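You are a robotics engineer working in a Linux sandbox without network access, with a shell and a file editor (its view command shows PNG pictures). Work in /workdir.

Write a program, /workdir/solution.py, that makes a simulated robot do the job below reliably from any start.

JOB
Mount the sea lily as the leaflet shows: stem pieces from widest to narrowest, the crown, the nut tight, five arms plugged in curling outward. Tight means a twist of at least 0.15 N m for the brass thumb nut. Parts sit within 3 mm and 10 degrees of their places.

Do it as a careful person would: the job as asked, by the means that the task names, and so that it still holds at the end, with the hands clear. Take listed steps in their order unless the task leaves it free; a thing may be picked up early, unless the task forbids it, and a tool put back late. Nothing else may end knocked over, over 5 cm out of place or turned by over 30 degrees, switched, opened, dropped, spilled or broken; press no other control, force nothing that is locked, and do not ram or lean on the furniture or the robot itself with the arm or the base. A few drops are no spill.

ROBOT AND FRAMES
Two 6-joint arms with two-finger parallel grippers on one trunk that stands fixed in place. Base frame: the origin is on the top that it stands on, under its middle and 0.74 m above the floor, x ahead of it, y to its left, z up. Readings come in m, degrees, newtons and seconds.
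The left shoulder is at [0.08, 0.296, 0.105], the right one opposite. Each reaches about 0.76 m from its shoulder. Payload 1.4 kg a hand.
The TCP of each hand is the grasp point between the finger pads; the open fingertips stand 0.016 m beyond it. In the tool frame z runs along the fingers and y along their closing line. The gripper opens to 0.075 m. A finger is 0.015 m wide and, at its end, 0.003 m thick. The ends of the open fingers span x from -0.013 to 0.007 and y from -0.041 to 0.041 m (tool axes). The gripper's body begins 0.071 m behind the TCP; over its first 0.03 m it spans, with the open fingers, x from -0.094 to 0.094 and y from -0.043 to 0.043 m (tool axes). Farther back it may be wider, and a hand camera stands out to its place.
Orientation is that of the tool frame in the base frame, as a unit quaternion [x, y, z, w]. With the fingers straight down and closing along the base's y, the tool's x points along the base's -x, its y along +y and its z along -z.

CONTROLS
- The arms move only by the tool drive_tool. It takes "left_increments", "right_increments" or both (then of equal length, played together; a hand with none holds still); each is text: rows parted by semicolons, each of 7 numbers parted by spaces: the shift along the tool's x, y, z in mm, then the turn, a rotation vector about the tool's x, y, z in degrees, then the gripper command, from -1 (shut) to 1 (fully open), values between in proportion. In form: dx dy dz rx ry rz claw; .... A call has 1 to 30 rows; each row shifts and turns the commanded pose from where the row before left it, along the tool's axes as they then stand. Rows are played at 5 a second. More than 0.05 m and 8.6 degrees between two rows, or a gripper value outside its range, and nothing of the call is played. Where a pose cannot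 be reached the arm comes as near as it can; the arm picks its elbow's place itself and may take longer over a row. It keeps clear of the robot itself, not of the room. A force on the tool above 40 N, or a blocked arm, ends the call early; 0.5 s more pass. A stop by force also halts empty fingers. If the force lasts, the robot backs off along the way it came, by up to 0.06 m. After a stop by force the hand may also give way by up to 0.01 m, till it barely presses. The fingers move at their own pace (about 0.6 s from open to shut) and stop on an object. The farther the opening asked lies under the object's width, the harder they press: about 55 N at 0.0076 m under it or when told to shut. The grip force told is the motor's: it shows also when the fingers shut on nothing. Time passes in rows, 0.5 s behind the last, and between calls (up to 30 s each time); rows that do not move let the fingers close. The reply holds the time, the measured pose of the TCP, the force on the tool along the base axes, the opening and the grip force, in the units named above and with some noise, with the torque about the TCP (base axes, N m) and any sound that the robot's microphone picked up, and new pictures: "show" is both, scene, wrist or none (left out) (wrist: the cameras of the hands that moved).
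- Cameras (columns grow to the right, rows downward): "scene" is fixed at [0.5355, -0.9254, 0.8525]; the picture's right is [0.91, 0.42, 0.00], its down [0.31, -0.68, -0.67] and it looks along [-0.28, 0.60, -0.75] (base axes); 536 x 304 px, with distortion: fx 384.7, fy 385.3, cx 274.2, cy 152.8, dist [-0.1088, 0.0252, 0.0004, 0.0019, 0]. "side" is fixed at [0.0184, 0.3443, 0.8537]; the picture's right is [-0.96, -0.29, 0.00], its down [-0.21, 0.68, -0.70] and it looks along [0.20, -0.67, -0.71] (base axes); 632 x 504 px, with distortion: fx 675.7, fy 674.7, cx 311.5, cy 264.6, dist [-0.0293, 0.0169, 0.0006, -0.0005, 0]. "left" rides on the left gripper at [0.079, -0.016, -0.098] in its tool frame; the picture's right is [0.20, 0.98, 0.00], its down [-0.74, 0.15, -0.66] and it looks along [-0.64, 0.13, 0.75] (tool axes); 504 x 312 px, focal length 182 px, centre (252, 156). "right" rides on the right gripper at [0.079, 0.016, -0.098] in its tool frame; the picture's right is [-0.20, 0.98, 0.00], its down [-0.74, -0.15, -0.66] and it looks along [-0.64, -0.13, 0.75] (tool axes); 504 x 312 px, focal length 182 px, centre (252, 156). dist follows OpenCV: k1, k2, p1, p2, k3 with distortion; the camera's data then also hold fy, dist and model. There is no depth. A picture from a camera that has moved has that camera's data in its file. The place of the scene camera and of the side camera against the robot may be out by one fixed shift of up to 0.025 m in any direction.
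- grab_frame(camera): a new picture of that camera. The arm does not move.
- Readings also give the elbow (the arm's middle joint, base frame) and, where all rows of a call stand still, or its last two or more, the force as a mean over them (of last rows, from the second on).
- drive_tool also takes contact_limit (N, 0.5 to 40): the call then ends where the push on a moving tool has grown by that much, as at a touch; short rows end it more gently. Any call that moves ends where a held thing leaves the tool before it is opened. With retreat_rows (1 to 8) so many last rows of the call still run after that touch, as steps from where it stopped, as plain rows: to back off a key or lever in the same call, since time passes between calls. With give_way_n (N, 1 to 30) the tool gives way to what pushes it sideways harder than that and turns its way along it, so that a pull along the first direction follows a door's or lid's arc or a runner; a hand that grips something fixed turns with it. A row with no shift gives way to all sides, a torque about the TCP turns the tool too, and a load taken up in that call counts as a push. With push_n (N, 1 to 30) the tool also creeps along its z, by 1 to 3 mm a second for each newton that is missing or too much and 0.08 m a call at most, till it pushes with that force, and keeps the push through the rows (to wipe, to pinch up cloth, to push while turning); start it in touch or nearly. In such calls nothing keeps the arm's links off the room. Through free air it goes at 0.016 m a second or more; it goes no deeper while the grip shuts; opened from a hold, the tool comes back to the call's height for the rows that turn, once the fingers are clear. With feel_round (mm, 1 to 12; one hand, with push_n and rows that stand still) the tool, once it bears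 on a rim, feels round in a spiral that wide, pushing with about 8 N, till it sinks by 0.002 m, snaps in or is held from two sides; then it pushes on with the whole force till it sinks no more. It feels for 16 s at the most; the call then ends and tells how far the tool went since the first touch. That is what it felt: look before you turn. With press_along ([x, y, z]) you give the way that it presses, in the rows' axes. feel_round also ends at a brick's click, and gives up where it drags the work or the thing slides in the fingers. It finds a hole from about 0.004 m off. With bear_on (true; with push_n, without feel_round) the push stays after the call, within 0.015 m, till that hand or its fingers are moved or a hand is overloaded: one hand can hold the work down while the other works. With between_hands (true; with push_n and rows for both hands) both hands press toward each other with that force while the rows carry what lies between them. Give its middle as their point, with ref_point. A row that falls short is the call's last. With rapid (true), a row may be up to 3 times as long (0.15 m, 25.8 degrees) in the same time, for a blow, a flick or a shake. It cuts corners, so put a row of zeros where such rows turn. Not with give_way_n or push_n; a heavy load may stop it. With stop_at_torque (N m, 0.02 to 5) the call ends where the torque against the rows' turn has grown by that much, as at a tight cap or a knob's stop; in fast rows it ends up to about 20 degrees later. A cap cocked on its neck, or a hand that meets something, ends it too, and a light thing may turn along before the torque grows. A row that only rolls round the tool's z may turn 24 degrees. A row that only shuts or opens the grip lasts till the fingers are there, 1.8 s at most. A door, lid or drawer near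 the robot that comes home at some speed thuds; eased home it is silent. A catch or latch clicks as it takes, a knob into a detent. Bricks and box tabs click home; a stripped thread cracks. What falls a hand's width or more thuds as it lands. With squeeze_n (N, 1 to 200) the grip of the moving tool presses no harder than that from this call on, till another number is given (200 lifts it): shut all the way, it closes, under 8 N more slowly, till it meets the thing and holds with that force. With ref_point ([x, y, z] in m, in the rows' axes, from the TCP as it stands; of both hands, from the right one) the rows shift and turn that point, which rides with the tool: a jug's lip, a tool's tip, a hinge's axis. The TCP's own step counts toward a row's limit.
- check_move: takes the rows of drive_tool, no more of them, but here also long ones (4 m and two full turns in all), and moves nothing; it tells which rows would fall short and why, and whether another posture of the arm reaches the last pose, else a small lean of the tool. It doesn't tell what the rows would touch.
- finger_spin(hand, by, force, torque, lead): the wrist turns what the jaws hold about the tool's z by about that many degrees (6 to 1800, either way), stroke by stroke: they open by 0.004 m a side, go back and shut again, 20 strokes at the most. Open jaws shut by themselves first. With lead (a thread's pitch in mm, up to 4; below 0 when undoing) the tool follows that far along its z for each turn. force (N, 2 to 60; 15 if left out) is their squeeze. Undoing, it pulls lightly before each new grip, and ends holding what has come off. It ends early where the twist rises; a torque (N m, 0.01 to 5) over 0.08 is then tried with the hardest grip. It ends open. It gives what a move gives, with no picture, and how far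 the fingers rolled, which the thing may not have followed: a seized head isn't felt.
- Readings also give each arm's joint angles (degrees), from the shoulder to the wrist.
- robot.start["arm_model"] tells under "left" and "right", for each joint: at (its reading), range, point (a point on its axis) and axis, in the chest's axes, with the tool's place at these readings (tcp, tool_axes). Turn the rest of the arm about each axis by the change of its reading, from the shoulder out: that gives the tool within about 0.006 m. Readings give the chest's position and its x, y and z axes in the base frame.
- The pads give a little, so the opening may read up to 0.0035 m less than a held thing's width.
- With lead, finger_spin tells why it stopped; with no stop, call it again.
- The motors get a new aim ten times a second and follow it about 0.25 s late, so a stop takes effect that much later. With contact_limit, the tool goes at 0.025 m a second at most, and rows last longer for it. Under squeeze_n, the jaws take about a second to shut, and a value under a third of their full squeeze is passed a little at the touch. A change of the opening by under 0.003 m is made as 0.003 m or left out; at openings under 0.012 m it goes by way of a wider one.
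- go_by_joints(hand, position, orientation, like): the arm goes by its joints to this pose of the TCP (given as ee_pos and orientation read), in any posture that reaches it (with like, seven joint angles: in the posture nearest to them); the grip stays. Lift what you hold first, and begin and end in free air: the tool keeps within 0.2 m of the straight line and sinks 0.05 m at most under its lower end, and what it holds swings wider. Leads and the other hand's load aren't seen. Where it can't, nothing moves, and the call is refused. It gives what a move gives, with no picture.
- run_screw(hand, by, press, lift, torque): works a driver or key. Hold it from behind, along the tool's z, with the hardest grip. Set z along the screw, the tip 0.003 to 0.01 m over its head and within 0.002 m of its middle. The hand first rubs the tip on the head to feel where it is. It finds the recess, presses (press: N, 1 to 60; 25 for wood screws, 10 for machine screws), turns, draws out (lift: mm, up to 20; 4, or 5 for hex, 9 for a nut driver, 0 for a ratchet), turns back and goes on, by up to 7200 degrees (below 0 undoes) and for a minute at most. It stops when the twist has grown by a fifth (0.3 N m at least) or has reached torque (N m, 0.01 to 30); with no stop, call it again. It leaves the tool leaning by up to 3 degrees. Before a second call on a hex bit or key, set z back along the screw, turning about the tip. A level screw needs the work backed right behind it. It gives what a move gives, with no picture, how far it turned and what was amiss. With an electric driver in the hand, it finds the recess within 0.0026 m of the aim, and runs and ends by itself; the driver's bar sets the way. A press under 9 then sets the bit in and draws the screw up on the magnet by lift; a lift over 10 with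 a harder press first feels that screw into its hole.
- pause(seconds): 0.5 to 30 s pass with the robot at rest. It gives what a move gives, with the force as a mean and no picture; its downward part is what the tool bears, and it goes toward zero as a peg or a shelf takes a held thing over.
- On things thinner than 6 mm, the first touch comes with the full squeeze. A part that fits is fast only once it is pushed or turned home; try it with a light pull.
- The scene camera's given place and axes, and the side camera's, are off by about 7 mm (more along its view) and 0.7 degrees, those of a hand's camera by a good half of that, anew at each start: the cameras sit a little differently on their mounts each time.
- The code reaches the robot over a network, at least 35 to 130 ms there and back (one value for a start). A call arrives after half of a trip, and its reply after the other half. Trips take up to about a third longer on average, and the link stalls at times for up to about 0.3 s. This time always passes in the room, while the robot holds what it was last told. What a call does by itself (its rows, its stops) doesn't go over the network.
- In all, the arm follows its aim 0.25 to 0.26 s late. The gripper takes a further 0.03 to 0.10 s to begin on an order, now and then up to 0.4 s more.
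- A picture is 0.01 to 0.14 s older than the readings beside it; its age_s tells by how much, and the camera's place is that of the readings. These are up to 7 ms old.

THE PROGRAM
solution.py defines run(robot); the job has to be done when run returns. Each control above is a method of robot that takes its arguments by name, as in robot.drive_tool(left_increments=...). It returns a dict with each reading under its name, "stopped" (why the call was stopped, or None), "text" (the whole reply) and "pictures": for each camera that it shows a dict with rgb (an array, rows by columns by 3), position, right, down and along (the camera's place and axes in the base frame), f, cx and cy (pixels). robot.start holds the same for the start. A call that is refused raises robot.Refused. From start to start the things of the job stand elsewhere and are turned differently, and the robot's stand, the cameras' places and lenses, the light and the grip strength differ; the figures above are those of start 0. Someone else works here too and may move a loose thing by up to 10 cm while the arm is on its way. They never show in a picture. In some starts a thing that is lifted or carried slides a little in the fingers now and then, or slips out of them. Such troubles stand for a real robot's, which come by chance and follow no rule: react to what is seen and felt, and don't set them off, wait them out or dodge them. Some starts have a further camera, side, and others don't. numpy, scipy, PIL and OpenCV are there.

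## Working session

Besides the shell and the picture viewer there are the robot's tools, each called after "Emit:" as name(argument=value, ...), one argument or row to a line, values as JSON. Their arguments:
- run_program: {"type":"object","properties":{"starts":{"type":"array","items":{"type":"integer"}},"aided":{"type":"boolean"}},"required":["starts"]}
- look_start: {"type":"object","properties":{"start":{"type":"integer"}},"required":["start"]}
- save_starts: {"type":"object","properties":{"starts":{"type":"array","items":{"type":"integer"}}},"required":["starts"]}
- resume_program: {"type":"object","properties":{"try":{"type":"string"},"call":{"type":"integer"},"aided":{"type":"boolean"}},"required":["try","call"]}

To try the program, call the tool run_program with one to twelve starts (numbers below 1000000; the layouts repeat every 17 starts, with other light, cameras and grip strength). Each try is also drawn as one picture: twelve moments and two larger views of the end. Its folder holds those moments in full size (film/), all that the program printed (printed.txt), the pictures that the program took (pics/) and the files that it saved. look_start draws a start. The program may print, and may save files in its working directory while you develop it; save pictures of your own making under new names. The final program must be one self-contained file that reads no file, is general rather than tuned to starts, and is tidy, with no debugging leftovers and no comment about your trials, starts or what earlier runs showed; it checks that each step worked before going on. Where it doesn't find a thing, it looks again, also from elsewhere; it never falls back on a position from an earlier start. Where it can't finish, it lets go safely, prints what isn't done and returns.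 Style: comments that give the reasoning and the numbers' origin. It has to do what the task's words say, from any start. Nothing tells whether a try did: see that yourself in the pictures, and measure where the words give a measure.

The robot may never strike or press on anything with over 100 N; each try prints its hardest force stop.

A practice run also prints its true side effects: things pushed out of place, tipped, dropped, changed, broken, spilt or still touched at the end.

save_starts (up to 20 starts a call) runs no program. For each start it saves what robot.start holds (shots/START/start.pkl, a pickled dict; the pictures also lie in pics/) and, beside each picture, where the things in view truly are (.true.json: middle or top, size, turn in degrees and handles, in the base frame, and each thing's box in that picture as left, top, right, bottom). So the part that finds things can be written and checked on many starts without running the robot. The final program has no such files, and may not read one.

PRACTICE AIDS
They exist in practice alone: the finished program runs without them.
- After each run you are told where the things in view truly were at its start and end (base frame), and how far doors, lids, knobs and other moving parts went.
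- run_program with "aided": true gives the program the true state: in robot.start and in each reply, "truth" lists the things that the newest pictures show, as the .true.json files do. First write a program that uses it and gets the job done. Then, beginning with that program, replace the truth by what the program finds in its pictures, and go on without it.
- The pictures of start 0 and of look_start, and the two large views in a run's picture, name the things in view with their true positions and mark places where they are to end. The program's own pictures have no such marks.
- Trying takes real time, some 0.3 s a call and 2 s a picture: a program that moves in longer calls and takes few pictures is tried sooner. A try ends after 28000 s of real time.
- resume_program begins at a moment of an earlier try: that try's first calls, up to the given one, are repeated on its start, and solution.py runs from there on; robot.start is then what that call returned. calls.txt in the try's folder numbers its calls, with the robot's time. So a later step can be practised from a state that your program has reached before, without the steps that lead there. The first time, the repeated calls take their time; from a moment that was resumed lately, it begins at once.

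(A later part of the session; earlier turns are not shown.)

Emit:
run_program(
  starts=[76,77,78,79,80,81,82,83,84,85,86,87],
)

```text
start 76: the program ran to its end; ended at 1433 s after 659 calls; force stops 0; side effects: none; picture: runs/054_start76/film.png
truly, at the start (base frame, m): sea lily base middle [0.318, -0.253, 0.088], turned -37.0 degrees; widest stem piece middle [0.166, -0.275, 0.01], turned -44.0 degrees; wide stem piece middle [0.157, -0.083, 0.01], turned -11.0 degrees; middling stem piece middle [0.149, -0.206, 0.01], turned -55.0 degrees; narrow stem piece middle [0.214, -0.336, 0.01], turned -14.0 degrees; narrowest stem piece middle [0.195, -0.133, 0.01], turned -29.0 degrees; sea lily crown middle [0.381, -0.449, 0.015], turned -52.0 degrees; feathery arm middle [0.488, -0.38, 0.056], turned 58.0 degrees; feathery arm middle [0.517, -0.398, 0.056], turned 58.0 degrees; feathery arm middle [0.546, -0.417, 0.056], turned 58.0 degrees; feathery arm middle [0.574, -0.435, 0.056], turned 58.0 degrees; feathery arm middle [0.603, -0.453, 0.056], turned 58.0 degrees; brass thumb nut middle [0.246, -0.457, 0.006], turned -164.0 degrees; sea lily leaflet middle [0.511, -0.088, 0.133], turned -31.0 degrees; arm holder middle [0.536, -0.432, 0.011], turned -32.0 degrees
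truly, at the end (base frame, m): sea lily base middle [0.321, -0.246, 0.088], turned -31.0 degrees; widest stem piece middle [0.32, -0.249, 0.046], turned -46.0 degrees; wide stem piece middle [0.32, -0.249, 0.066], turned -58.0 degrees; middling stem piece middle [0.32, -0.248, 0.086], turned -50.0 degrees; narrow stem piece middle [0.32, -0.249, 0.106], turned 34.0 degrees; narrowest stem piece middle [0.32, -0.249, 0.126], turned -69.0 degrees; sea lily crown middle [0.321, -0.249, 0.151], turned -34.0 degrees; feathery arm middle [0.358, -0.237, 0.201], turned 18.0 degrees; feathery arm middle [0.319, -0.21, 0.201], turned 92.0 degrees; feathery arm middle [0.283, -0.239, 0.201], turned 164.0 degrees; feathery arm middle [0.298, -0.282, 0.201], turned -124.0 degrees; feathery arm middle [0.345, -0.281, 0.201], turned -52.0 degrees; brass thumb nut middle [0.32, -0.249, 0.172], turned -122.0 degrees; arm holder middle [0.533, -0.432, 0.011], turned -33.0 degrees; sea lily leaflet middle [0.511, -0.088, 0.133], turned -31.0 degrees
The sea lily is mounted.

start 77: the program ran to its end; ended at 1383 s after 627 calls; force stops 0; side effects: none; picture: runs/054_start77/film.png
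truly, at the start (base frame, m): sea lily base middle [0.323, -0.278, 0.088], turned -8.0 degrees; widest stem piece middle [0.135, -0.23, 0.01], turned -30.0 degrees; wide stem piece middle [0.188, -0.128, 0.01], turned -45.0 degrees; middling stem piece middle [0.116, -0.174, 0.01], turned -38.0 degrees; narrow stem piece middle [0.182, -0.366, 0.01], turned -60.0 degrees; narrowest stem piece middle [0.16, -0.319, 0.01], turned -54.0 degrees; sea lily crown middle [0.236, -0.477, 0.015], turned -41.0 degrees; feathery arm middle [0.508, -0.415, 0.056], turned 55.0 degrees; feathery arm middle [0.535, -0.434, 0.056], turned 55.0 degrees; feathery arm middle [0.563, -0.454, 0.056], turned 55.0 degrees; feathery arm middle [0.591, -0.474, 0.056], turned 55.0 degrees; feathery arm middle [0.619, -0.493, 0.056], turned 55.0 degrees; brass thumb nut middle [0.387, -0.454, 0.006], turned -121.0 degrees; arm holder middle [0.552, -0.469, 0.011], turned -35.0 degrees
truly, at the end (base frame, m): sea lily base middle [0.321, -0.275, 0.088], turned -2.0 degrees; widest stem piece middle [0.322, -0.278, 0.046], turned -53.0 degrees; wide stem piece middle [0.322, -0.278, 0.066], turned -95.0 degrees; middling stem piece middle [0.322, -0.278, 0.086], turned -55.0 degrees; narrow stem piece middle [0.322, -0.278, 0.106], turned -1.0 degrees; narrowest stem piece middle [0.321, -0.277, 0.126], turned -27.0 degrees; sea lily crown middle [0.322, -0.278, 0.151], turned -5.0 degrees; feathery arm middle [0.347, -0.247, 0.201], turned 49.0 degrees; feathery arm middle [0.302, -0.243, 0.201], turned 121.0 degrees; feathery arm middle [0.283, -0.286, 0.201], turned -167.0 degrees; feathery arm middle [0.316, -0.317, 0.201], turned -95.0 degrees; feathery arm middle [0.358, -0.295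, 0.201], turned -23.0 degrees; brass thumb nut middle [0.322, -0.278, 0.172], turned -99.0 degrees; arm holder middle [0.552, -0.468, 0.011], turned -36.0 degrees
The sea lily is mounted.

start 78: the program ran to its end; ended at 1306 s after 609 calls; force stops 0; side effects: none; picture: runs/054_start78/film.png
truly, at the start (base frame, m): sea lily base middle [0.34, -0.251, 0.088], turned -64.0 degrees; widest stem piece middle [0.134, -0.262, 0.01], turned -58.0 degrees; wide stem piece middle [0.237, -0.131, 0.01], turned -50.0 degrees; middling stem piece middle [0.149, -0.046, 0.01], turned -9.0 degrees; narrow stem piece middle [0.241, -0.407, 0.01], turned -66.0 degrees; narrowest stem piece middle [0.181, -0.19, 0.01], turned -67.0 degrees; sea lily crown middle [0.376, -0.489, 0.015], turned -53.0 degrees; feathery arm middle [0.567, -0.356, 0.056], turned 17.0 degrees; feathery arm middle [0.577, -0.389, 0.056], turned 17.0 degrees; feathery arm middle [0.587, -0.421, 0.056], turned 17.0 degrees; feathery arm middle [0.597, -0.454, 0.056], turned 17.0 degrees; feathery arm middle [0.607, -0.486, 0.056], turned 17.0 degrees; brass thumb nut middle [0.317, -0.4, 0.006], turned -115.0 degrees; arm holder middle [0.569, -0.427, 0.011], turned -73.0 degrees
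truly, at the end (base frame, m): sea lily base middle [0.338, -0.248, 0.088], turned -59.0 degrees; widest stem piece middle [0.336, -0.25, 0.046], turned 35.0 degrees; wide stem piece middle [0.336, -0.25, 0.066], turned -93.0 degrees; middling stem piece middle [0.336, -0.25, 0.086], turned -72.0 degrees; narrow stem piece middle [0.336, -0.249, 0.106], turned -20.0 degrees; narrowest stem piece middle [0.336, -0.25, 0.126], turned -60.0 degrees; sea lily crown middle [0.336, -0.25, 0.151], turned 9.0 degrees; feathery arm middle [0.375, -0.256, 0.201], turned -9.0 degrees; feathery arm middle [0.353, -0.214, 0.201], turned 63.0 degrees; feathery arm middle [0.307, -0.222, 0.201], turned 135.0 degrees; feathery arm middle [0.3, -0.268, 0.201], turned -153.0 degrees; feathery arm middle [0.341, -0.29, 0.201], turned -81.0 degrees; brass thumb nut middle [0.336, -0.25, 0.172], turned -97.0 degrees; arm holder middle [0.565, -0.425, 0.011], turned -73.0 degrees
The sea lily is mounted.

start 79: the program ran to its end; ended at 1234 s after 523 calls; force stops 0; side effects: none; picture: runs/054_start79/film.png
truly, at the start (base frame, m): sea lily base middle [0.375, -0.267, 0.088], turned -25.0 degrees; widest stem piece middle [0.187, -0.394, 0.01], turned -16.0 degrees; wide stem piece middle [0.277, -0.136, 0.01], turned -71.0 degrees; middling stem piece middle [0.147, -0.212, 0.01], turned -78.0 degrees; narrow stem piece middle [0.261, -0.399, 0.01], turned -84.0 degrees; narrowest stem piece middle [0.232, -0.113, 0.01], turned -65.0 degrees; sea lily crown middle [0.354, -0.528, 0.015], turned -64.0 degrees; feathery arm middle [0.487, -0.387, 0.056], turned 23.0 degrees; feathery arm middle [0.501, -0.418, 0.056], turned 23.0 degrees; feathery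 arm middle [0.514, -0.449, 0.056], turned 23.0 degrees; feathery arm middle [0.528, -0.48, 0.056], turned 23.0 degrees; feathery arm middle [0.541, -0.512, 0.056], turned 23.0 degrees; brass thumb nut middle [0.321, -0.446, 0.006], turned -144.0 degrees; arm holder middle [0.497, -0.457, 0.011], turned -67.0 degrees
truly, at the end (base frame, m): sea lily base middle [0.374, -0.257, 0.088], turned -18.0 degrees; widest stem piece middle [0.373, -0.26, 0.046], turned 50.0 degrees; wide stem piece middle [0.374, -0.26, 0.066], turned -96.0 degrees; middling stem piece middle [0.373, -0.26, 0.086], turned -78.0 degrees; narrow stem piece middle [0.373, -0.259, 0.106], turned -45.0 degrees; narrowest stem piece middle [0.373, -0.259, 0.126], turned -104.0 degrees; sea lily crown middle [0.374, -0.259, 0.151], turned -22.0 degrees; feathery arm middle [0.408, -0.238, 0.201], turned 32.0 degrees; feathery arm middle [0.363, -0.221, 0.201], turned 104.0 degrees; feathery arm middle [0.334, -0.257, 0.201], turned 176.0 degrees; feathery arm middle [0.359, -0.296, 0.201], turned -112.0 degrees; feathery arm middle [0.404, -0.285, 0.201], turned -40.0 degrees; brass thumb nut middle [0.374, -0.26, 0.172], turned -118.0 degrees; arm holder middle [0.494, -0.456, 0.011], turned -67.0 degrees
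The sea lily is mounted.

start 80: the program ran to its end; ended at 1409 s after 661 calls; force stops 0; side effects: none; picture: runs/054_start80/film.png
truly, at the start (base frame, m): sea lily base middle [0.368, -0.281, 0.088], turned -78.0 degrees; widest stem piece middle [0.214, -0.364, 0.01], turned -28.0 degrees; wide stem piece middle [0.294, -0.055, 0.01], turned -40.0 degrees; middling stem piece middle [0.105, -0.186, 0.01], turned -68.0 degrees; narrow stem piece middle [0.164, -0.289, 0.01], turned -38.0 degrees; narrowest stem piece middle [0.199, -0.151, 0.01], turned -11.0 degrees; sea lily crown middle [0.423, -0.503, 0.015], turned -55.0 degrees; feathery arm middle [0.546, -0.387, 0.056], turned 34.0 degrees; feathery arm middle [0.565, -0.416, 0.056], turned 34.0 degrees; feathery arm middle [0.584, -0.444, 0.056], turned 34.0 degrees; feathery arm middle [0.603, -0.472, 0.056], turned 34.0 degrees; feathery arm middle [0.622, -0.5, 0.056], turned 34.0 degrees; brass thumb nut middle [0.268, -0.432, 0.006], turned -118.0 degrees; arm holder middle [0.569, -0.454, 0.011], turned -56.0 degrees; sea lily leaflet middle [0.588, -0.095, 0.133], turned -43.0 degrees
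truly, at the end (base frame, m): sea lily base middle [0.367, -0.276, 0.088], turned -72.0 degrees; widest stem piece middle [0.364, -0.277, 0.046], turned 27.0 degrees; wide stem piece middle [0.363, -0.278, 0.066], turned -78.0 degrees; middling stem piece middle [0.365, -0.277, 0.086], turned -143.0 degrees; narrow stem piece middle [0.364, -0.278, 0.106], turned -63.0 degrees; narrowest stem piece middle [0.364, -0.278, 0.126], turned -52.0 degrees; sea lily crown middle [0.364, -0.277, 0.151], turned -3.0 degrees; feathery arm middle [0.39, -0.246, 0.201], turned 51.0 degrees; feathery arm middle [0.342, -0.244, 0.201], turned 123.0 degrees; feathery arm middle [0.326, -0.287, 0.201], turned -165.0 degrees; feathery arm middle [0.363, -0.317, 0.201], turned -93.0 degrees; feathery arm middle [0.401, -0.293, 0.201], turned -21.0 degrees; brass thumb nut middle [0.364, -0.278, 0.172], turned -95.0 degrees; arm holder middle [0.55, -0.483, 0.011], turned -54.0 degrees; sea lily leaflet middle [0.588, -0.095, 0.133], turned -43.0 degrees
The sea lily is mounted.

start 81: the program ran to its end; ended at 1371 s after 571 calls; force stops 0; side effects: none; picture: runs/054_start81/film.png
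truly, at the start (base frame, m): sea lily base middle [0.328, -0.278, 0.088], turned -42.0 degrees; widest stem piece middle [0.176, -0.251, 0.01], turned -45.0 degrees; wide stem piece middle [0.17, -0.08, 0.01], turned -27.0 degrees; middling stem piece middle [0.099, -0.116, 0.01], turned -39.0 degrees; narrow stem piece middle [0.231, -0.449, 0.01], turned -7.0 degrees; narrowest stem piece middle [0.235, -0.202, 0.01], turned -52.0 degrees; sea lily crown middle [0.395, -0.523, 0.015], turned -20.0 degrees; feathery arm middle [0.462, -0.406, 0.056], turned 73.0 degrees; feathery arm middle [0.494, -0.416, 0.056], turned 73.0 degrees; feathery arm middle [0.527, -0.426, 0.056], turned 73.0 degrees; feathery arm middle [0.559, -0.436, 0.056], turned 73.0 degrees; feathery arm middle [0.592, -0.447, 0.056], turned 73.0 degrees; brass thumb nut middle [0.267, -0.406, 0.006], turned -103.0 degrees; sea lily leaflet middle [0.516, -0.032, 0.133], turned -51.0 degrees; arm holder middle [0.521, -0.444, 0.011], turned -17.0 degrees
truly, at the end (base frame, m): sea lily base middle [0.332, -0.274, 0.088], turned -37.0 degrees; widest stem piece middle [0.33, -0.276, 0.046], turned -26.0 degrees; wide stem piece middle [0.33, -0.276, 0.066], turned -87.0 degrees; middling stem piece middle [0.33, -0.277, 0.086], turned -102.0 degrees; narrow stem piece middle [0.33, -0.276, 0.106], turned 46.0 degrees; narrowest stem piece middle [0.33, -0.277, 0.126], turned -98.0 degrees; sea lily crown middle [0.33, -0.277, 0.151], turned 32.0 degrees; feathery arm middle [0.368, -0.268, 0.201], turned 12.0 degrees; feathery arm middle [0.333, -0.237, 0.201], turned 86.0 degrees; feathery arm middle [0.293, -0.262, 0.201], turned 158.0 degrees; feathery arm middle [0.305, -0.308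, 0.201], turned -130.0 degrees; feathery arm middle [0.351, -0.311, 0.201], turned -58.0 degrees; brass thumb nut middle [0.33, -0.277, 0.172], turned -89.0 degrees; arm holder middle [0.519, -0.444, 0.011], turned -18.0 degrees; sea lily leaflet middle [0.516, -0.032, 0.133], turned -51.0 degrees
The sea lily is mounted.

start 82: the program ran to its end; ended at 1517 s after 691 calls; force stops 0; side effects: none; picture: runs/054_start82/film.png
truly, at the start (base frame, m): sea lily base middle [0.421, -0.342, 0.088], turned -31.0 degrees; widest stem piece middle [0.227, -0.468, 0.01], turned -45.0 degrees; wide stem piece middle [0.324, -0.246, 0.01], turned -55.0 degrees; middling stem piece middle [0.202, -0.137, 0.01], turned -71.0 degrees; narrow stem piece middle [0.197, -0.361, 0.01], turned -21.0 degrees; narrowest stem piece middle [0.311, -0.392, 0.01], turned -59.0 degrees; sea lily crown middle [0.401, -0.531, 0.015], turned -83.0 degrees; feathery arm middle [0.526, -0.439, 0.056], turned 77.0 degrees; feathery arm middle [0.559, -0.447, 0.056], turned 77.0 degrees; feathery arm middle [0.593, -0.455, 0.056], turned 77.0 degrees; feathery arm middle [0.626, -0.463, 0.056], turned 77.0 degrees; feathery arm middle [0.659, -0.47, 0.056], turned 77.0 degrees; brass thumb nut middle [0.309, -0.458, 0.006], turned -145.0 degrees; clamp thumb nut middle [-0.113, 0.17, 0.007], turned -135.0 degrees; arm holder middle [0.588, -0.473, 0.011], turned -13.0 degrees
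truly, at the end (base frame, m): sea lily base middle [0.425, -0.339, 0.088], turned -24.0 degrees; widest stem piece middle [0.424, -0.342, 0.046], turned -3.0 degrees; wide stem piece middle [0.423, -0.342, 0.066], turned -67.0 degrees; middling stem piece middle [0.424, -0.341, 0.086], turned -121.0 degrees; narrow stem piece middle [0.424, -0.341, 0.106], turned 40.0 degrees; narrowest stem piece middle [0.424, -0.342, 0.126], turned -34.0 degrees; sea lily crown middle [0.424, -0.342, 0.151], turned 5.0 degrees; feathery arm middle [0.463, -0.352, 0.201], turned -13.0 degrees; feathery arm middle [0.444, -0.307, 0.201], turned 59.0 degrees; feathery arm middle [0.397, -0.313, 0.201], turned 131.0 degrees; feathery arm middle [0.388, -0.358, 0.201], turned -157.0 degrees; feathery arm middle [0.427, -0.382, 0.201], turned -85.0 degrees; brass thumb nut middle [0.424, -0.342, 0.172], turned -148.0 degrees; arm holder middle [0.576, -0.482, 0.011], turned -13.0 degrees; clamp thumb nut middle [-0.113, 0.17, 0.007], turned -135.0 degrees
The sea lily is mounted.

start 83: the program ran to its end; ended at 1217 s after 517 calls; force stops 0; side effects: none; picture: runs/054_start83/film.png
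truly, at the start (base frame, m): sea lily base middle [0.365, -0.308, 0.088], turned -40.0 degrees; widest stem piece middle [0.197, -0.268, 0.01], turned -17.0 degrees; wide stem piece middle [0.124, -0.157, 0.01], turned -27.0 degrees; middling stem piece middle [0.185, -0.115, 0.01], turned -80.0 degrees; narrow stem piece middle [0.216, -0.433, 0.01], turned -83.0 degrees; narrowest stem piece middle [0.243, -0.182, 0.01], turned -11.0 degrees; sea lily crown middle [0.404, -0.57, 0.015], turned -26.0 degrees; feathery arm middle [0.574, -0.447, 0.056], turned 9.0 degrees; feathery arm middle [0.58, -0.481, 0.056], turned 9.0 degrees; feathery arm middle [0.585, -0.514, 0.056], turned 9.0 degrees; feathery arm middle [0.591, -0.548, 0.056], turned 9.0 degrees; feathery arm middle [0.596, -0.581, 0.056], turned 9.0 degrees; brass thumb nut middle [0.289, -0.48, 0.006], turned -98.0 degrees; sea lily leaflet middle [0.486, -0.044, 0.133], turned -58.0 degrees; arm holder middle [0.567, -0.517, 0.011], turned -81.0 degrees
truly, at the end (base frame, m): sea lily base middle [0.372, -0.298, 0.088], turned -36.0 degrees; widest stem piece middle [0.37, -0.3, 0.046], turned -7.0 degrees; wide stem piece middle [0.37, -0.3, 0.066], turned -68.0 degrees; middling stem piece middle [0.371, -0.3, 0.086], turned -137.0 degrees; narrow stem piece middle [0.37, -0.3, 0.106], turned -40.0 degrees; narrowest stem piece middle [0.37, -0.3, 0.126], turned -33.0 degrees; sea lily crown middle [0.371, -0.3, 0.151], turned 38.0 degrees; feathery arm middle [0.408, -0.287, 0.201], turned 20.0 degrees; feathery arm middle [0.369, -0.26, 0.201], turned 92.0 degrees; feathery arm middle [0.332, -0.29, 0.201], turned 164.0 degrees; feathery arm middle [0.348, -0.333, 0.201], turned -124.0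 degrees; feathery arm middle [0.394, -0.332, 0.201], turned -52.0 degrees; brass thumb nut middle [0.371, -0.3, 0.172], turned -91.0 degrees; sea lily leaflet middle [0.486, -0.044, 0.133], turned -58.0 degrees; arm holder middle [0.564, -0.509, 0.011], turned -82.0 degrees
The sea lily is mounted.

start 84: the program ran to its end; ended at 1281 s after 664 calls; force stops 0; side effects: none; picture: runs/054_start84/film.png
truly, at the start (base frame, m): sea lily base middle [0.338, -0.31, 0.088], turned -39.0 degrees; widest stem piece middle [0.133, -0.359, 0.01], turned -73.0 degrees; wide stem piece middle [0.147, -0.102, 0.01], turned -48.0 degrees; middling stem piece middle [0.234, -0.23, 0.01], turned -38.0 degrees; narrow stem piece middle [0.166, -0.418, 0.01], turned -20.0 degrees; narrowest stem piece middle [0.245, -0.182, 0.01], turned -19.0 degrees; sea lily crown middle [0.372, -0.511, 0.015], turned -29.0 degrees; feathery arm middle [0.467, -0.41, 0.056], turned 42.0 degrees; feathery arm middle [0.489, -0.435, 0.056], turned 42.0 degrees; feathery arm middle [0.512, -0.46, 0.056], turned 42.0 degrees; feathery arm middle [0.535, -0.485, 0.056], turned 42.0 degrees; feathery arm middle [0.558, -0.511, 0.056], turned 42.0 degrees; brass thumb nut middle [0.258, -0.377, 0.006], turned -134.0 degrees; sea lily leaflet middle [0.483, -0.043, 0.133], turned -47.0 degrees; arm holder middle [0.499, -0.473, 0.011], turned -48.0 degrees
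truly, at the end (base frame, m): sea lily base middle [0.342, -0.304, 0.088], turned -29.0 degrees; widest stem piece middle [0.34, -0.306, 0.046], turned -4.0 degrees; wide stem piece middle [0.34, -0.307, 0.066], turned -110.0 degrees; middling stem piece middle [0.341, -0.306, 0.086], turned -33.0 degrees; narrow stem piece middle [0.34, -0.307, 0.106], turned 56.0 degrees; narrowest stem piece middle [0.34, -0.306, 0.126], turned -45.0 degrees; sea lily crown middle [0.341, -0.307, 0.151], turned 43.0 degrees; feathery arm middle [0.377, -0.29, 0.201], turned 25.0 degrees; feathery arm middle [0.335, -0.268, 0.201], turned 97.0 degrees; feathery arm middle [0.302, -0.3, 0.201], turned 169.0 degrees; feathery arm middle [0.322, -0.342, 0.201], turned -119.0 degrees; feathery arm middle [0.368, -0.336, 0.201], turned -47.0 degrees; brass thumb nut middle [0.341, -0.307, 0.172], turned -134.0 degrees; arm holder middle [0.496, -0.474, 0.011], turned -47.0 degrees; sea lily leaflet middle [0.483, -0.043, 0.133], turned -47.0 degrees
The sea lily is mounted.

start 85: the program ran to its end; ended at 1290 s after 549 calls; force stops 0; side effects: none; picture: runs/054_start85/film.png
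truly, at the start (base frame, m): sea lily base middle [0.33, -0.26, 0.088], turned -54.0 degrees; widest stem piece middle [0.163, -0.26, 0.01], turned -56.0 degrees; wide stem piece middle [0.236, -0.085, 0.01], turned -50.0 degrees; middling stem piece middle [0.102, -0.186, 0.01], turned -78.0 degrees; narrow stem piece middle [0.153, -0.389, 0.01], turned -59.0 degrees; narrowest stem piece middle [0.283, -0.115, 0.01], turned -17.0 degrees; sea lily crown middle [0.317, -0.536, 0.015], turned -9.0 degrees; feathery arm middle [0.468, -0.415, 0.056], turned 67.0 degrees; feathery arm middle [0.5, -0.428, 0.056], turned 67.0 degrees; feathery arm middle [0.531, -0.442, 0.056], turned 67.0 degrees; feathery arm middle [0.562, -0.455, 0.056], turned 67.0 degrees; feathery arm middle [0.594, -0.468, 0.056], turned 67.0 degrees; brass thumb nut middle [0.239, -0.422, 0.006], turned -122.0 degrees; arm holder middle [0.524, -0.459, 0.011], turned -23.0 degrees
truly, at the end (base frame, m): sea lily base middle [0.334, -0.254, 0.088], turned -49.0 degrees; widest stem piece middle [0.332, -0.256, 0.046], turned -37.0 degrees; wide stem piece middle [0.333, -0.257, 0.066], turned -91.0 degrees; middling stem piece middle [0.333, -0.257, 0.086], turned -97.0 degrees; narrow stem piece middle [0.332, -0.257, 0.106], turned 37.0 degrees; narrowest stem piece middle [0.333, -0.257, 0.126], turned -48.0 degrees; sea lily crown middle [0.333, -0.257, 0.151], turned 20.0 degrees; feathery arm middle [0.373, -0.256, 0.201], turned 2.0 degrees; feathery arm middle [0.343, -0.218, 0.201], turned 74.0 degrees; feathery arm middle [0.3, -0.235, 0.201], turned 146.0 degrees; feathery arm middle [0.302, -0.281, 0.201], turned -142.0 degrees; feathery arm middle [0.345, -0.295, 0.201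], turned -70.0 degrees; brass thumb nut middle [0.332, -0.257, 0.172], turned -99.0 degrees; arm holder middle [0.524, -0.458, 0.011], turned -23.0 degrees
The sea lily is mounted.

start 86: the program ran to its end; ended at 1383 s after 580 calls; force stops 0; side effects: none; picture: runs/054_start86/film.png
truly, at the start (base frame, m): sea lily base middle [0.358, -0.306, 0.088], turned -45.0 degrees; widest stem piece middle [0.246, -0.226, 0.01], turned -60.0 degrees; wide stem piece middle [0.213, -0.091, 0.01], turned -57.0 degrees; middling stem piece middle [0.137, -0.18, 0.01], turned -26.0 degrees; narrow stem piece middle [0.184, -0.149, 0.01], turned -31.0 degrees; narrowest stem piece middle [0.331, -0.144, 0.01], turned -51.0 degrees; sea lily crown middle [0.357, -0.532, 0.015], turned -53.0 degrees; feathery arm middle [0.466, -0.42, 0.056], turned 53.0 degrees; feathery arm middle [0.493, -0.44, 0.056], turned 53.0 degrees; feathery arm middle [0.52, -0.46, 0.056], turned 53.0 degrees; feathery arm middle [0.547, -0.48, 0.056], turned 53.0 degrees; feathery arm middle [0.575, -0.501, 0.056], turned 53.0 degrees; brass thumb nut middle [0.304, -0.422, 0.006], turned -101.0 degrees; sea lily leaflet middle [0.49, -0.017, 0.133], turned -41.0 degrees; arm holder middle [0.509, -0.475, 0.011], turned -37.0 degrees
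truly, at the end (base frame, m): sea lily base middle [0.363, -0.304, 0.088], turned -38.0 degrees; widest stem piece middle [0.362, -0.307, 0.046], turned -79.0 degrees; wide stem piece middle [0.362, -0.307, 0.066], turned -108.0 degrees; middling stem piece middle [0.362, -0.306, 0.086], turned -46.0 degrees; narrow stem piece middle [0.362, -0.307, 0.106], turned -82.0 degrees; narrowest stem piece middle [0.362, -0.307, 0.126], turned -129.0 degrees; sea lily crown middle [0.362, -0.306, 0.151], turned -40.0 degrees; feathery arm middle [0.401, -0.297, 0.201], turned 14.0 degrees; feathery arm middle [0.365, -0.266, 0.201], turned 86.0 degrees; feathery arm middle [0.325, -0.292, 0.201], turned 158.0 degrees; feathery arm middle [0.337, -0.337, 0.201], turned -130.0 degrees; feathery arm middle [0.382, -0.341, 0.201], turned -58.0 degrees; brass thumb nut middle [0.362, -0.307, 0.172], turned -91.0 degrees; sea lily leaflet middle [0.49, -0.017, 0.133], turned -41.0 degrees; arm holder middle [0.51, -0.479, 0.011], turned -37.0 degrees
The sea lily is mounted.

start 87: the program ran to its end; ended at 1281 s after 582 calls; force stops 0; side effects: none; picture: runs/054_start87/film.png
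truly, at the start (base frame, m): sea lily base middle [0.361, -0.298, 0.088], turned -53.0 degrees; widest stem piece middle [0.223, -0.361, 0.01], turned -82.0 degrees; wide stem piece middle [0.142, -0.254, 0.01], turned -49.0 degrees; middling stem piece middle [0.096, -0.181, 0.01], turned -8.0 degrees; narrow stem piece middle [0.157, -0.388, 0.01], turned -23.0 degrees; narrowest stem piece middle [0.244, -0.124, 0.01], turned -9.0 degrees; sea lily crown middle [0.361, -0.538, 0.015], turned -37.0 degrees; feathery arm middle [0.438, -0.417, 0.056], turned 47.0 degrees; feathery arm middle [0.463, -0.44, 0.056], turned 47.0 degrees; feathery arm middle [0.487, -0.463, 0.056], turned 47.0 degrees; feathery arm middle [0.512, -0.487, 0.056], turned 47.0 degrees; feathery arm middle [0.537, -0.51, 0.056], turned 47.0 degrees; brass thumb nut middle [0.273, -0.452, 0.006], turned -162.0 degrees; arm holder middle [0.475, -0.477, 0.011], turned -43.0 degrees
truly, at the end (base frame, m): sea lily base middle [0.363, -0.296, 0.088], turned -47.0 degrees; widest stem piece middle [0.362, -0.298, 0.046], turned -48.0 degrees; wide stem piece middle [0.362, -0.299, 0.066], turned -78.0 degrees; middling stem piece middle [0.362, -0.299, 0.086], turned -40.0 degrees; narrow stem piece middle [0.361, -0.299, 0.106], turned 67.0 degrees; narrowest stem piece middle [0.362, -0.299, 0.126], turned -50.0 degrees; sea lily crown middle [0.362, -0.299, 0.151], turned 21.0 degrees; feathery arm middle [0.402, -0.297, 0.201], turned 2.0 degrees; feathery arm middle [0.372, -0.26, 0.201], turned 75.0 degrees; feathery arm middle [0.328, -0.277, 0.201], turned 147.0 degrees; feathery arm middle [0.332, -0.324, 0.201], turned -141.0 degrees; feathery arm middle [0.376, -0.336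, 0.201], turned -69.0 degrees; brass thumb nut middle [0.362, -0.299, 0.172], turned -142.0 degrees; arm holder middle [0.475, -0.478, 0.011], turned -44.0 degrees
The sea lily is mounted.
```

```bash
cd /workdir && ls runs/054_start80 && head -5 runs/054_start80/calls.txt | cut -c1-400 && for s in 76 77 78 79 80 81 82 83 84 85 86 87; do echo "== $s: $(cat runs/054_start$s/printed.txt | tr '\n' '|' | cut -c1-300)"; grep -c . runs/054_start$s/calls.txt; grep -i -E "thud|left the|crack|click|slip" runs/054_start$s/calls.txt | cut -c1-200 | head -5; done
```

```text
calls.txt
film
film.png
pics
printed.txt
solution.py
1 2.2 s drive_tool
2 5.4 s drive_tool
3 8.7 s drive_tool
4 11.3 s drive_tool
5 14.0 s drive_tool
== 76: The sea lily is mounted.|
659
== 77: The sea lily is mounted.|
627
== 78: The sea lily is mounted.|
609
== 79: The sea lily is mounted.|
523
== 80: The sea lily is mounted.|
661
== 81: The sea lily is mounted.|
571
== 82: The sea lily is mounted.|
691
== 83: The sea lily is mounted.|
517
== 84: The sea lily is mounted.|
664
== 85: The sea lily is mounted.|
549
== 86: The sea lily is mounted.|
580
== 87: The sea lily is mounted.|
582
```

View /workdir/runs/054_start80/film.png

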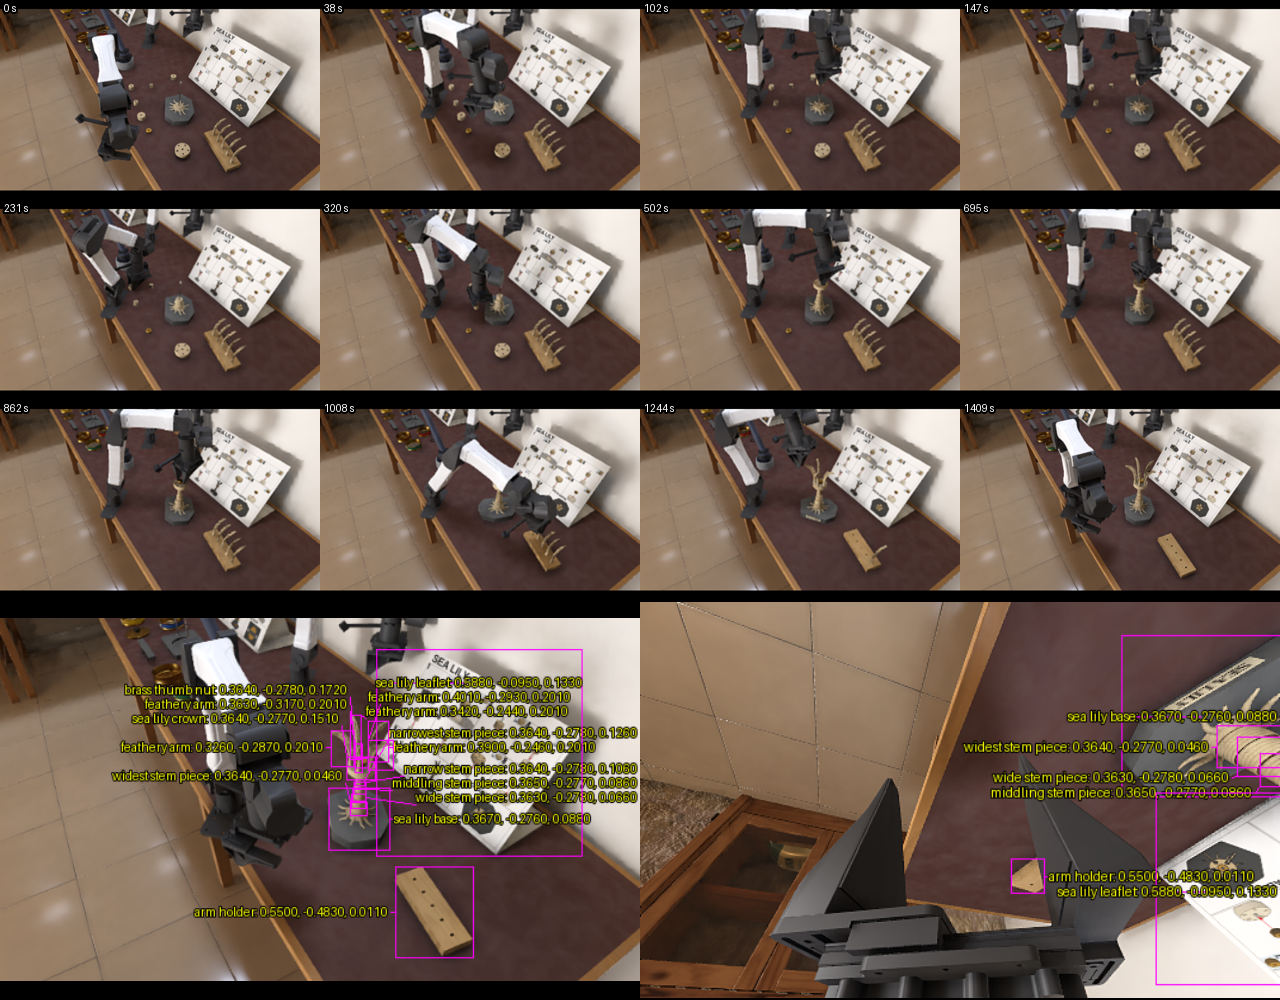

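```bash
cd /workdir && cat src/h_stack.py
```

```text
    # ---- stem, crown and nut

    @property
    def bias(self):
        """By how much the hand had to miss the rod, as it was seen, to get the pieces on."""
        return np.sum(self.offsets, 0) / (len(self.offsets) + 0.5) + np.zeros(3)

    def wring(self, pose_at, start, end, step=5, **options):
        """Leads the hand through the poses pose_at(start ... end); False if it was stopped."""
        hand = self.hand
        joints = [hand.model.readings_for(pose_at(turn), hand.side, hand.q)
                  for turn in np.linspace(start, end, int(abs(end - start) / step) + 2)[1:]]
        if any(q is None for q in joints):
            raise Trouble('a pose is out of reach')
        return hand.play(hand.rows(hand.arm.chain(q)[0] for q in joints), **options)

    def swing_round(self, middle, by, drift=(0, 0)):
        """Turns the hand about an upright axis, which meanwhile moves by `drift`."""
        start = shifted(self.hand.pose, -np.r_[middle[:2], 0])
        self.wring(lambda share: frame(np.r_[middle[:2] + share * np.array(drift), 0], yawed(share * by)) @ start,
                   0, 1, 3 / max(abs(by), 3))

    def bring_to_rod(self, name, again):
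        """Takes a part over the rod. Returns its bore's lower end (tool frame) and the hand's axes."""
        hand = self.hand
        self.take(name, again)
        up = self.held[:3, 2] * np.sign((hand.pose @ self.held)[2, 2])
        point = self.held[:3, 3] - up * PARTS[name].height / 2
        for _ in range(3):
            axes, before = facing(self.turn_to(self.rod), lean_of(hand.pose)), self.base
            axes = rot(np.cross(axes @ up, UP)) @ axes
            # 14 mm over the rod leave room for a part that has slid down in the fingers.
            view = hand.travel(frame(self.rod + (ROD_TOP + 0.014) * UP - axes @ point, axes), self.blocks(), look=True)
            self.last_seen = self.rod
            base = self.locate(SLAB, before, [view])
            say('at rod', hand.width, (base - before) * 1000)
            if norm(base[:2] - before[:2]) < 0.002 and hand.view is view:
                return point, axes
            self.base = base
            say('base moved', base - before)
        raise Trouble('the base does not stay in its place')

    def is_mounted(self, name, view):
        """Whether this part is the top of the stack."""
        top, view = self.stack_top + PARTS[name].height, view or self.hand.look()
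        if name == 'crown':
            return fit_crown(view, self.rod + top * UP, None, range(5))[1] > 0.4
        say('stack', rim_share(view, self.rod + top * UP, PARTS[name].radius))
        return rim_share(view, self.rod + top * UP, PARTS[name].radius) > 0.48

    def mount(self, name, again):
        """Slides a stem piece or the crown on the rod."""
        hand = self.hand
        if again and self.is_mounted(name, self.look_at(self.rod + 0.13 * UP, (0.2, 0.24))):
            return self.mounted.append(name)
        point, axes = self.bring_to_rod(name, again)
        start = self.rod + self.bias + (ROD_TOP + 0.009) * UP
        hand.settle(frame(start - axes @ point, axes))
        # The rod's last 13 mm are a thinner thread, so there is a shoulder to get over as well as the tip.
        if not (hand.feed(point, start - 0.009 * UP, 0.007)
                and hand.feed(point, np.r_[(place(hand.pose, point) + start)[:2] / 2, ROD_TOP - 0.0125], 0.006)):
            raise Trouble(f'the {name} does not go on the rod')
        self.offsets.append((place(hand.pose, point) - self.rod) * [1, 1, 0])
        # The hand follows the part down as far as the rod's tip leaves room under the gripper's body.
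        seat = frame(self.rod + self.offsets[-1] + (self.stack_top + 0.001) * UP - axes @ point, axes)
        hand.line(shifted(seat, max(0, ROD_TOP - 0.066 - seat[2, 3]) * UP), step=0.008)
        hand.release(min(WIDE, opening_for(name) + 0.01))
        hand.line(frame([*hand.pose[:2, 3], ROD_TOP + 0.025], hand.pose[:3, :3]))
        hand.line(frame(self.rod + (ROD_TOP + 0.025) * UP, axes), look=True)
        view = self.look_at(self.rod + CROWN_TOP * UP, (0.18, 0.21)) if name == 'crown' else hand.view
        if not self.is_mounted(name, view):
            raise Trouble(f'the {name} is not on the stack')
        self.mounted.append(name)

    def align_crown(self, again):
        """The leaflet has one arm over the slab's long side."""
        hand, top = self.hand, self.rod + CROWN_TOP * UP
        pose = frame(top + self.bias - TOPS['crown'] / 2 * UP)
        grasp = self.grasp_on('crown', pose, self.turn_to(top), self.lean_for_rod('crown'))
        for _ in range(2):
            crown, share = fit_crown(self.look_at(top, (0.18, 0.21)) or hand.look(), top, None, range(5))
            by = wrap(np.degrees(self.base[2] - crown[2]) - 90, 72)
            say('align', share, by)
            if share < 0.6 or abs(by) < 5:
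                return
            hand.travel(shifted(grasp, 0.04 * UP), self.blocks())
            hand.line(grasp, 0.008)
            hand.settle(grasp)
            hand.grip(0)
            self.swing_round(self.rod, by)
            hand.release(WIDE)
            hand.line(shifted(hand.pose, 0.04 * UP))

    def feel_for_nut(self):
        """Takes hold of a nut that is already on the thread. Returns as set_nut_on(), or None if there is none."""
        hand, axes = self.hand, facing(self.turn_to(self.rod), self.lean_for_rod('nut'))
        point, hand.opening = -low_grip(axes, 'nut') * axes[2], 0.04
        grasp = frame(self.rod + self.bias + (ROD_TOP - 0.0055) * UP - axes @ point, axes)
        hand.travel(shifted(grasp, 0.022 * UP), self.blocks())
        hand.line(grasp, 0.008)
        hand.settle(grasp)
        hand.grip(0)
        if abs(hand.width - 2 * PARTS['nut'].radius) < 0.003:
            return point, axes, 0
        hand.grip(0.04)
        hand.line(shifted(grasp, 0.022 * UP))
        return None

    def set_nut_on(self, again):
        """Returns the nut's underside (tool frame), the hand's axes, and how far it has slid down in the fingers."""
        hand = self.hand
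        point, axes = self.bring_to_rod('nut', again)
        # Over the thread the nut sinks by only 4 mm, so a slide in the fingers has to be felt for first.
        tip = self.rod + self.bias + ROD_TOP * UP
        slid = hand.touch(point, tip + 0.01 * UP + 0.0065 * axes[:, 1], 0.014) - (ROD_TOP - 0.001)
        say('nut touch', slid * 1000)
        slid = slid if abs(slid) > 0.002 else 0
        hand.settle(frame(tip + (slid + 0.003) * UP - axes @ point, axes), 0.0005)
        if not hand.feed(point, tip + slid * UP, 0.0035):
            raise Trouble('the nut does not go on the rod')
        return point, axes, slid

    def screw_nut(self, again):
        """Runs the nut down in strokes about the rod, 1 mm a turn.

        The joints' friction blurs the reading of the twist, so that has to grow by nearly twice the 0.15 N m asked for.
        """
        hand, z = self.hand, ROD_TOP - 0.0045
        point, axes, slid = again and self.feel_for_nut() or self.set_nut_on(again)

        def at(turn):
            middle = self.rod + (z + slid) * UP + self.bias / 2  # half of the bias is put down to the hand itself
            return frame(middle + yawed(turn) @ (self.bias / 2 - axes @ point), yawed(turn) @ axes)

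        def now():
            return wrap(bearing(hand.pose[:3, 1]) - bearing(axes[:, 1]))

        swing = next(s for s in range(55, 15, -5) if all(hand.joints_for(at(t), room=3) is not None for t in (s, -s)))
        idle = []
        for _ in range(70):  # its six turns take twenty full strokes
            before = now()
            free = self.wring(at, before, -swing, stop_at_torque=0.2)
            z = max(ROD_TOP - 0.0095, z - (before - now()) / 360 * 0.001)
            twist = hand.reply['right_wrist_torque'][2]
            say('stroke', _, '%.0f' % (before - now()), hand.width, twist)
            if free:
                idle.append(twist)
            else:
                hand.aim, goal = hand.q, now()
                while goal > -swing and twist - np.median(idle or [0]) < 0.28:
                    goal -= 4
                    hand.line(at(goal), onward=True)
                    twist = hand.reply['right_wrist_torque'][2]
                    say('  more', '%.1f %.1f' % (goal, now()), twist)
                if twist - np.median(idle or [0]) >= 0.28:
                    break
            hand.release(0.034)
            slid = 0
            self.wring(at, now(), swing, step=8)
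            hand.settle(at(swing), 0.0007, 2)
            hand.grip(0)
            if abs(hand.width - 2 * PARTS['nut'].radius) > 0.003:
                raise Trouble('the nut has come off the rod')
        else:
            raise Trouble('the nut does not get tight')
        say('nut tight', _, twist - np.median(idle or [0]))
        hand.release(0.045)
        self.mounted.append('nut')
        hand.withdraw(shifted(hand.pose, 0.012 * UP - 0.03 * heading(self.turn_to(self.rod))))
```

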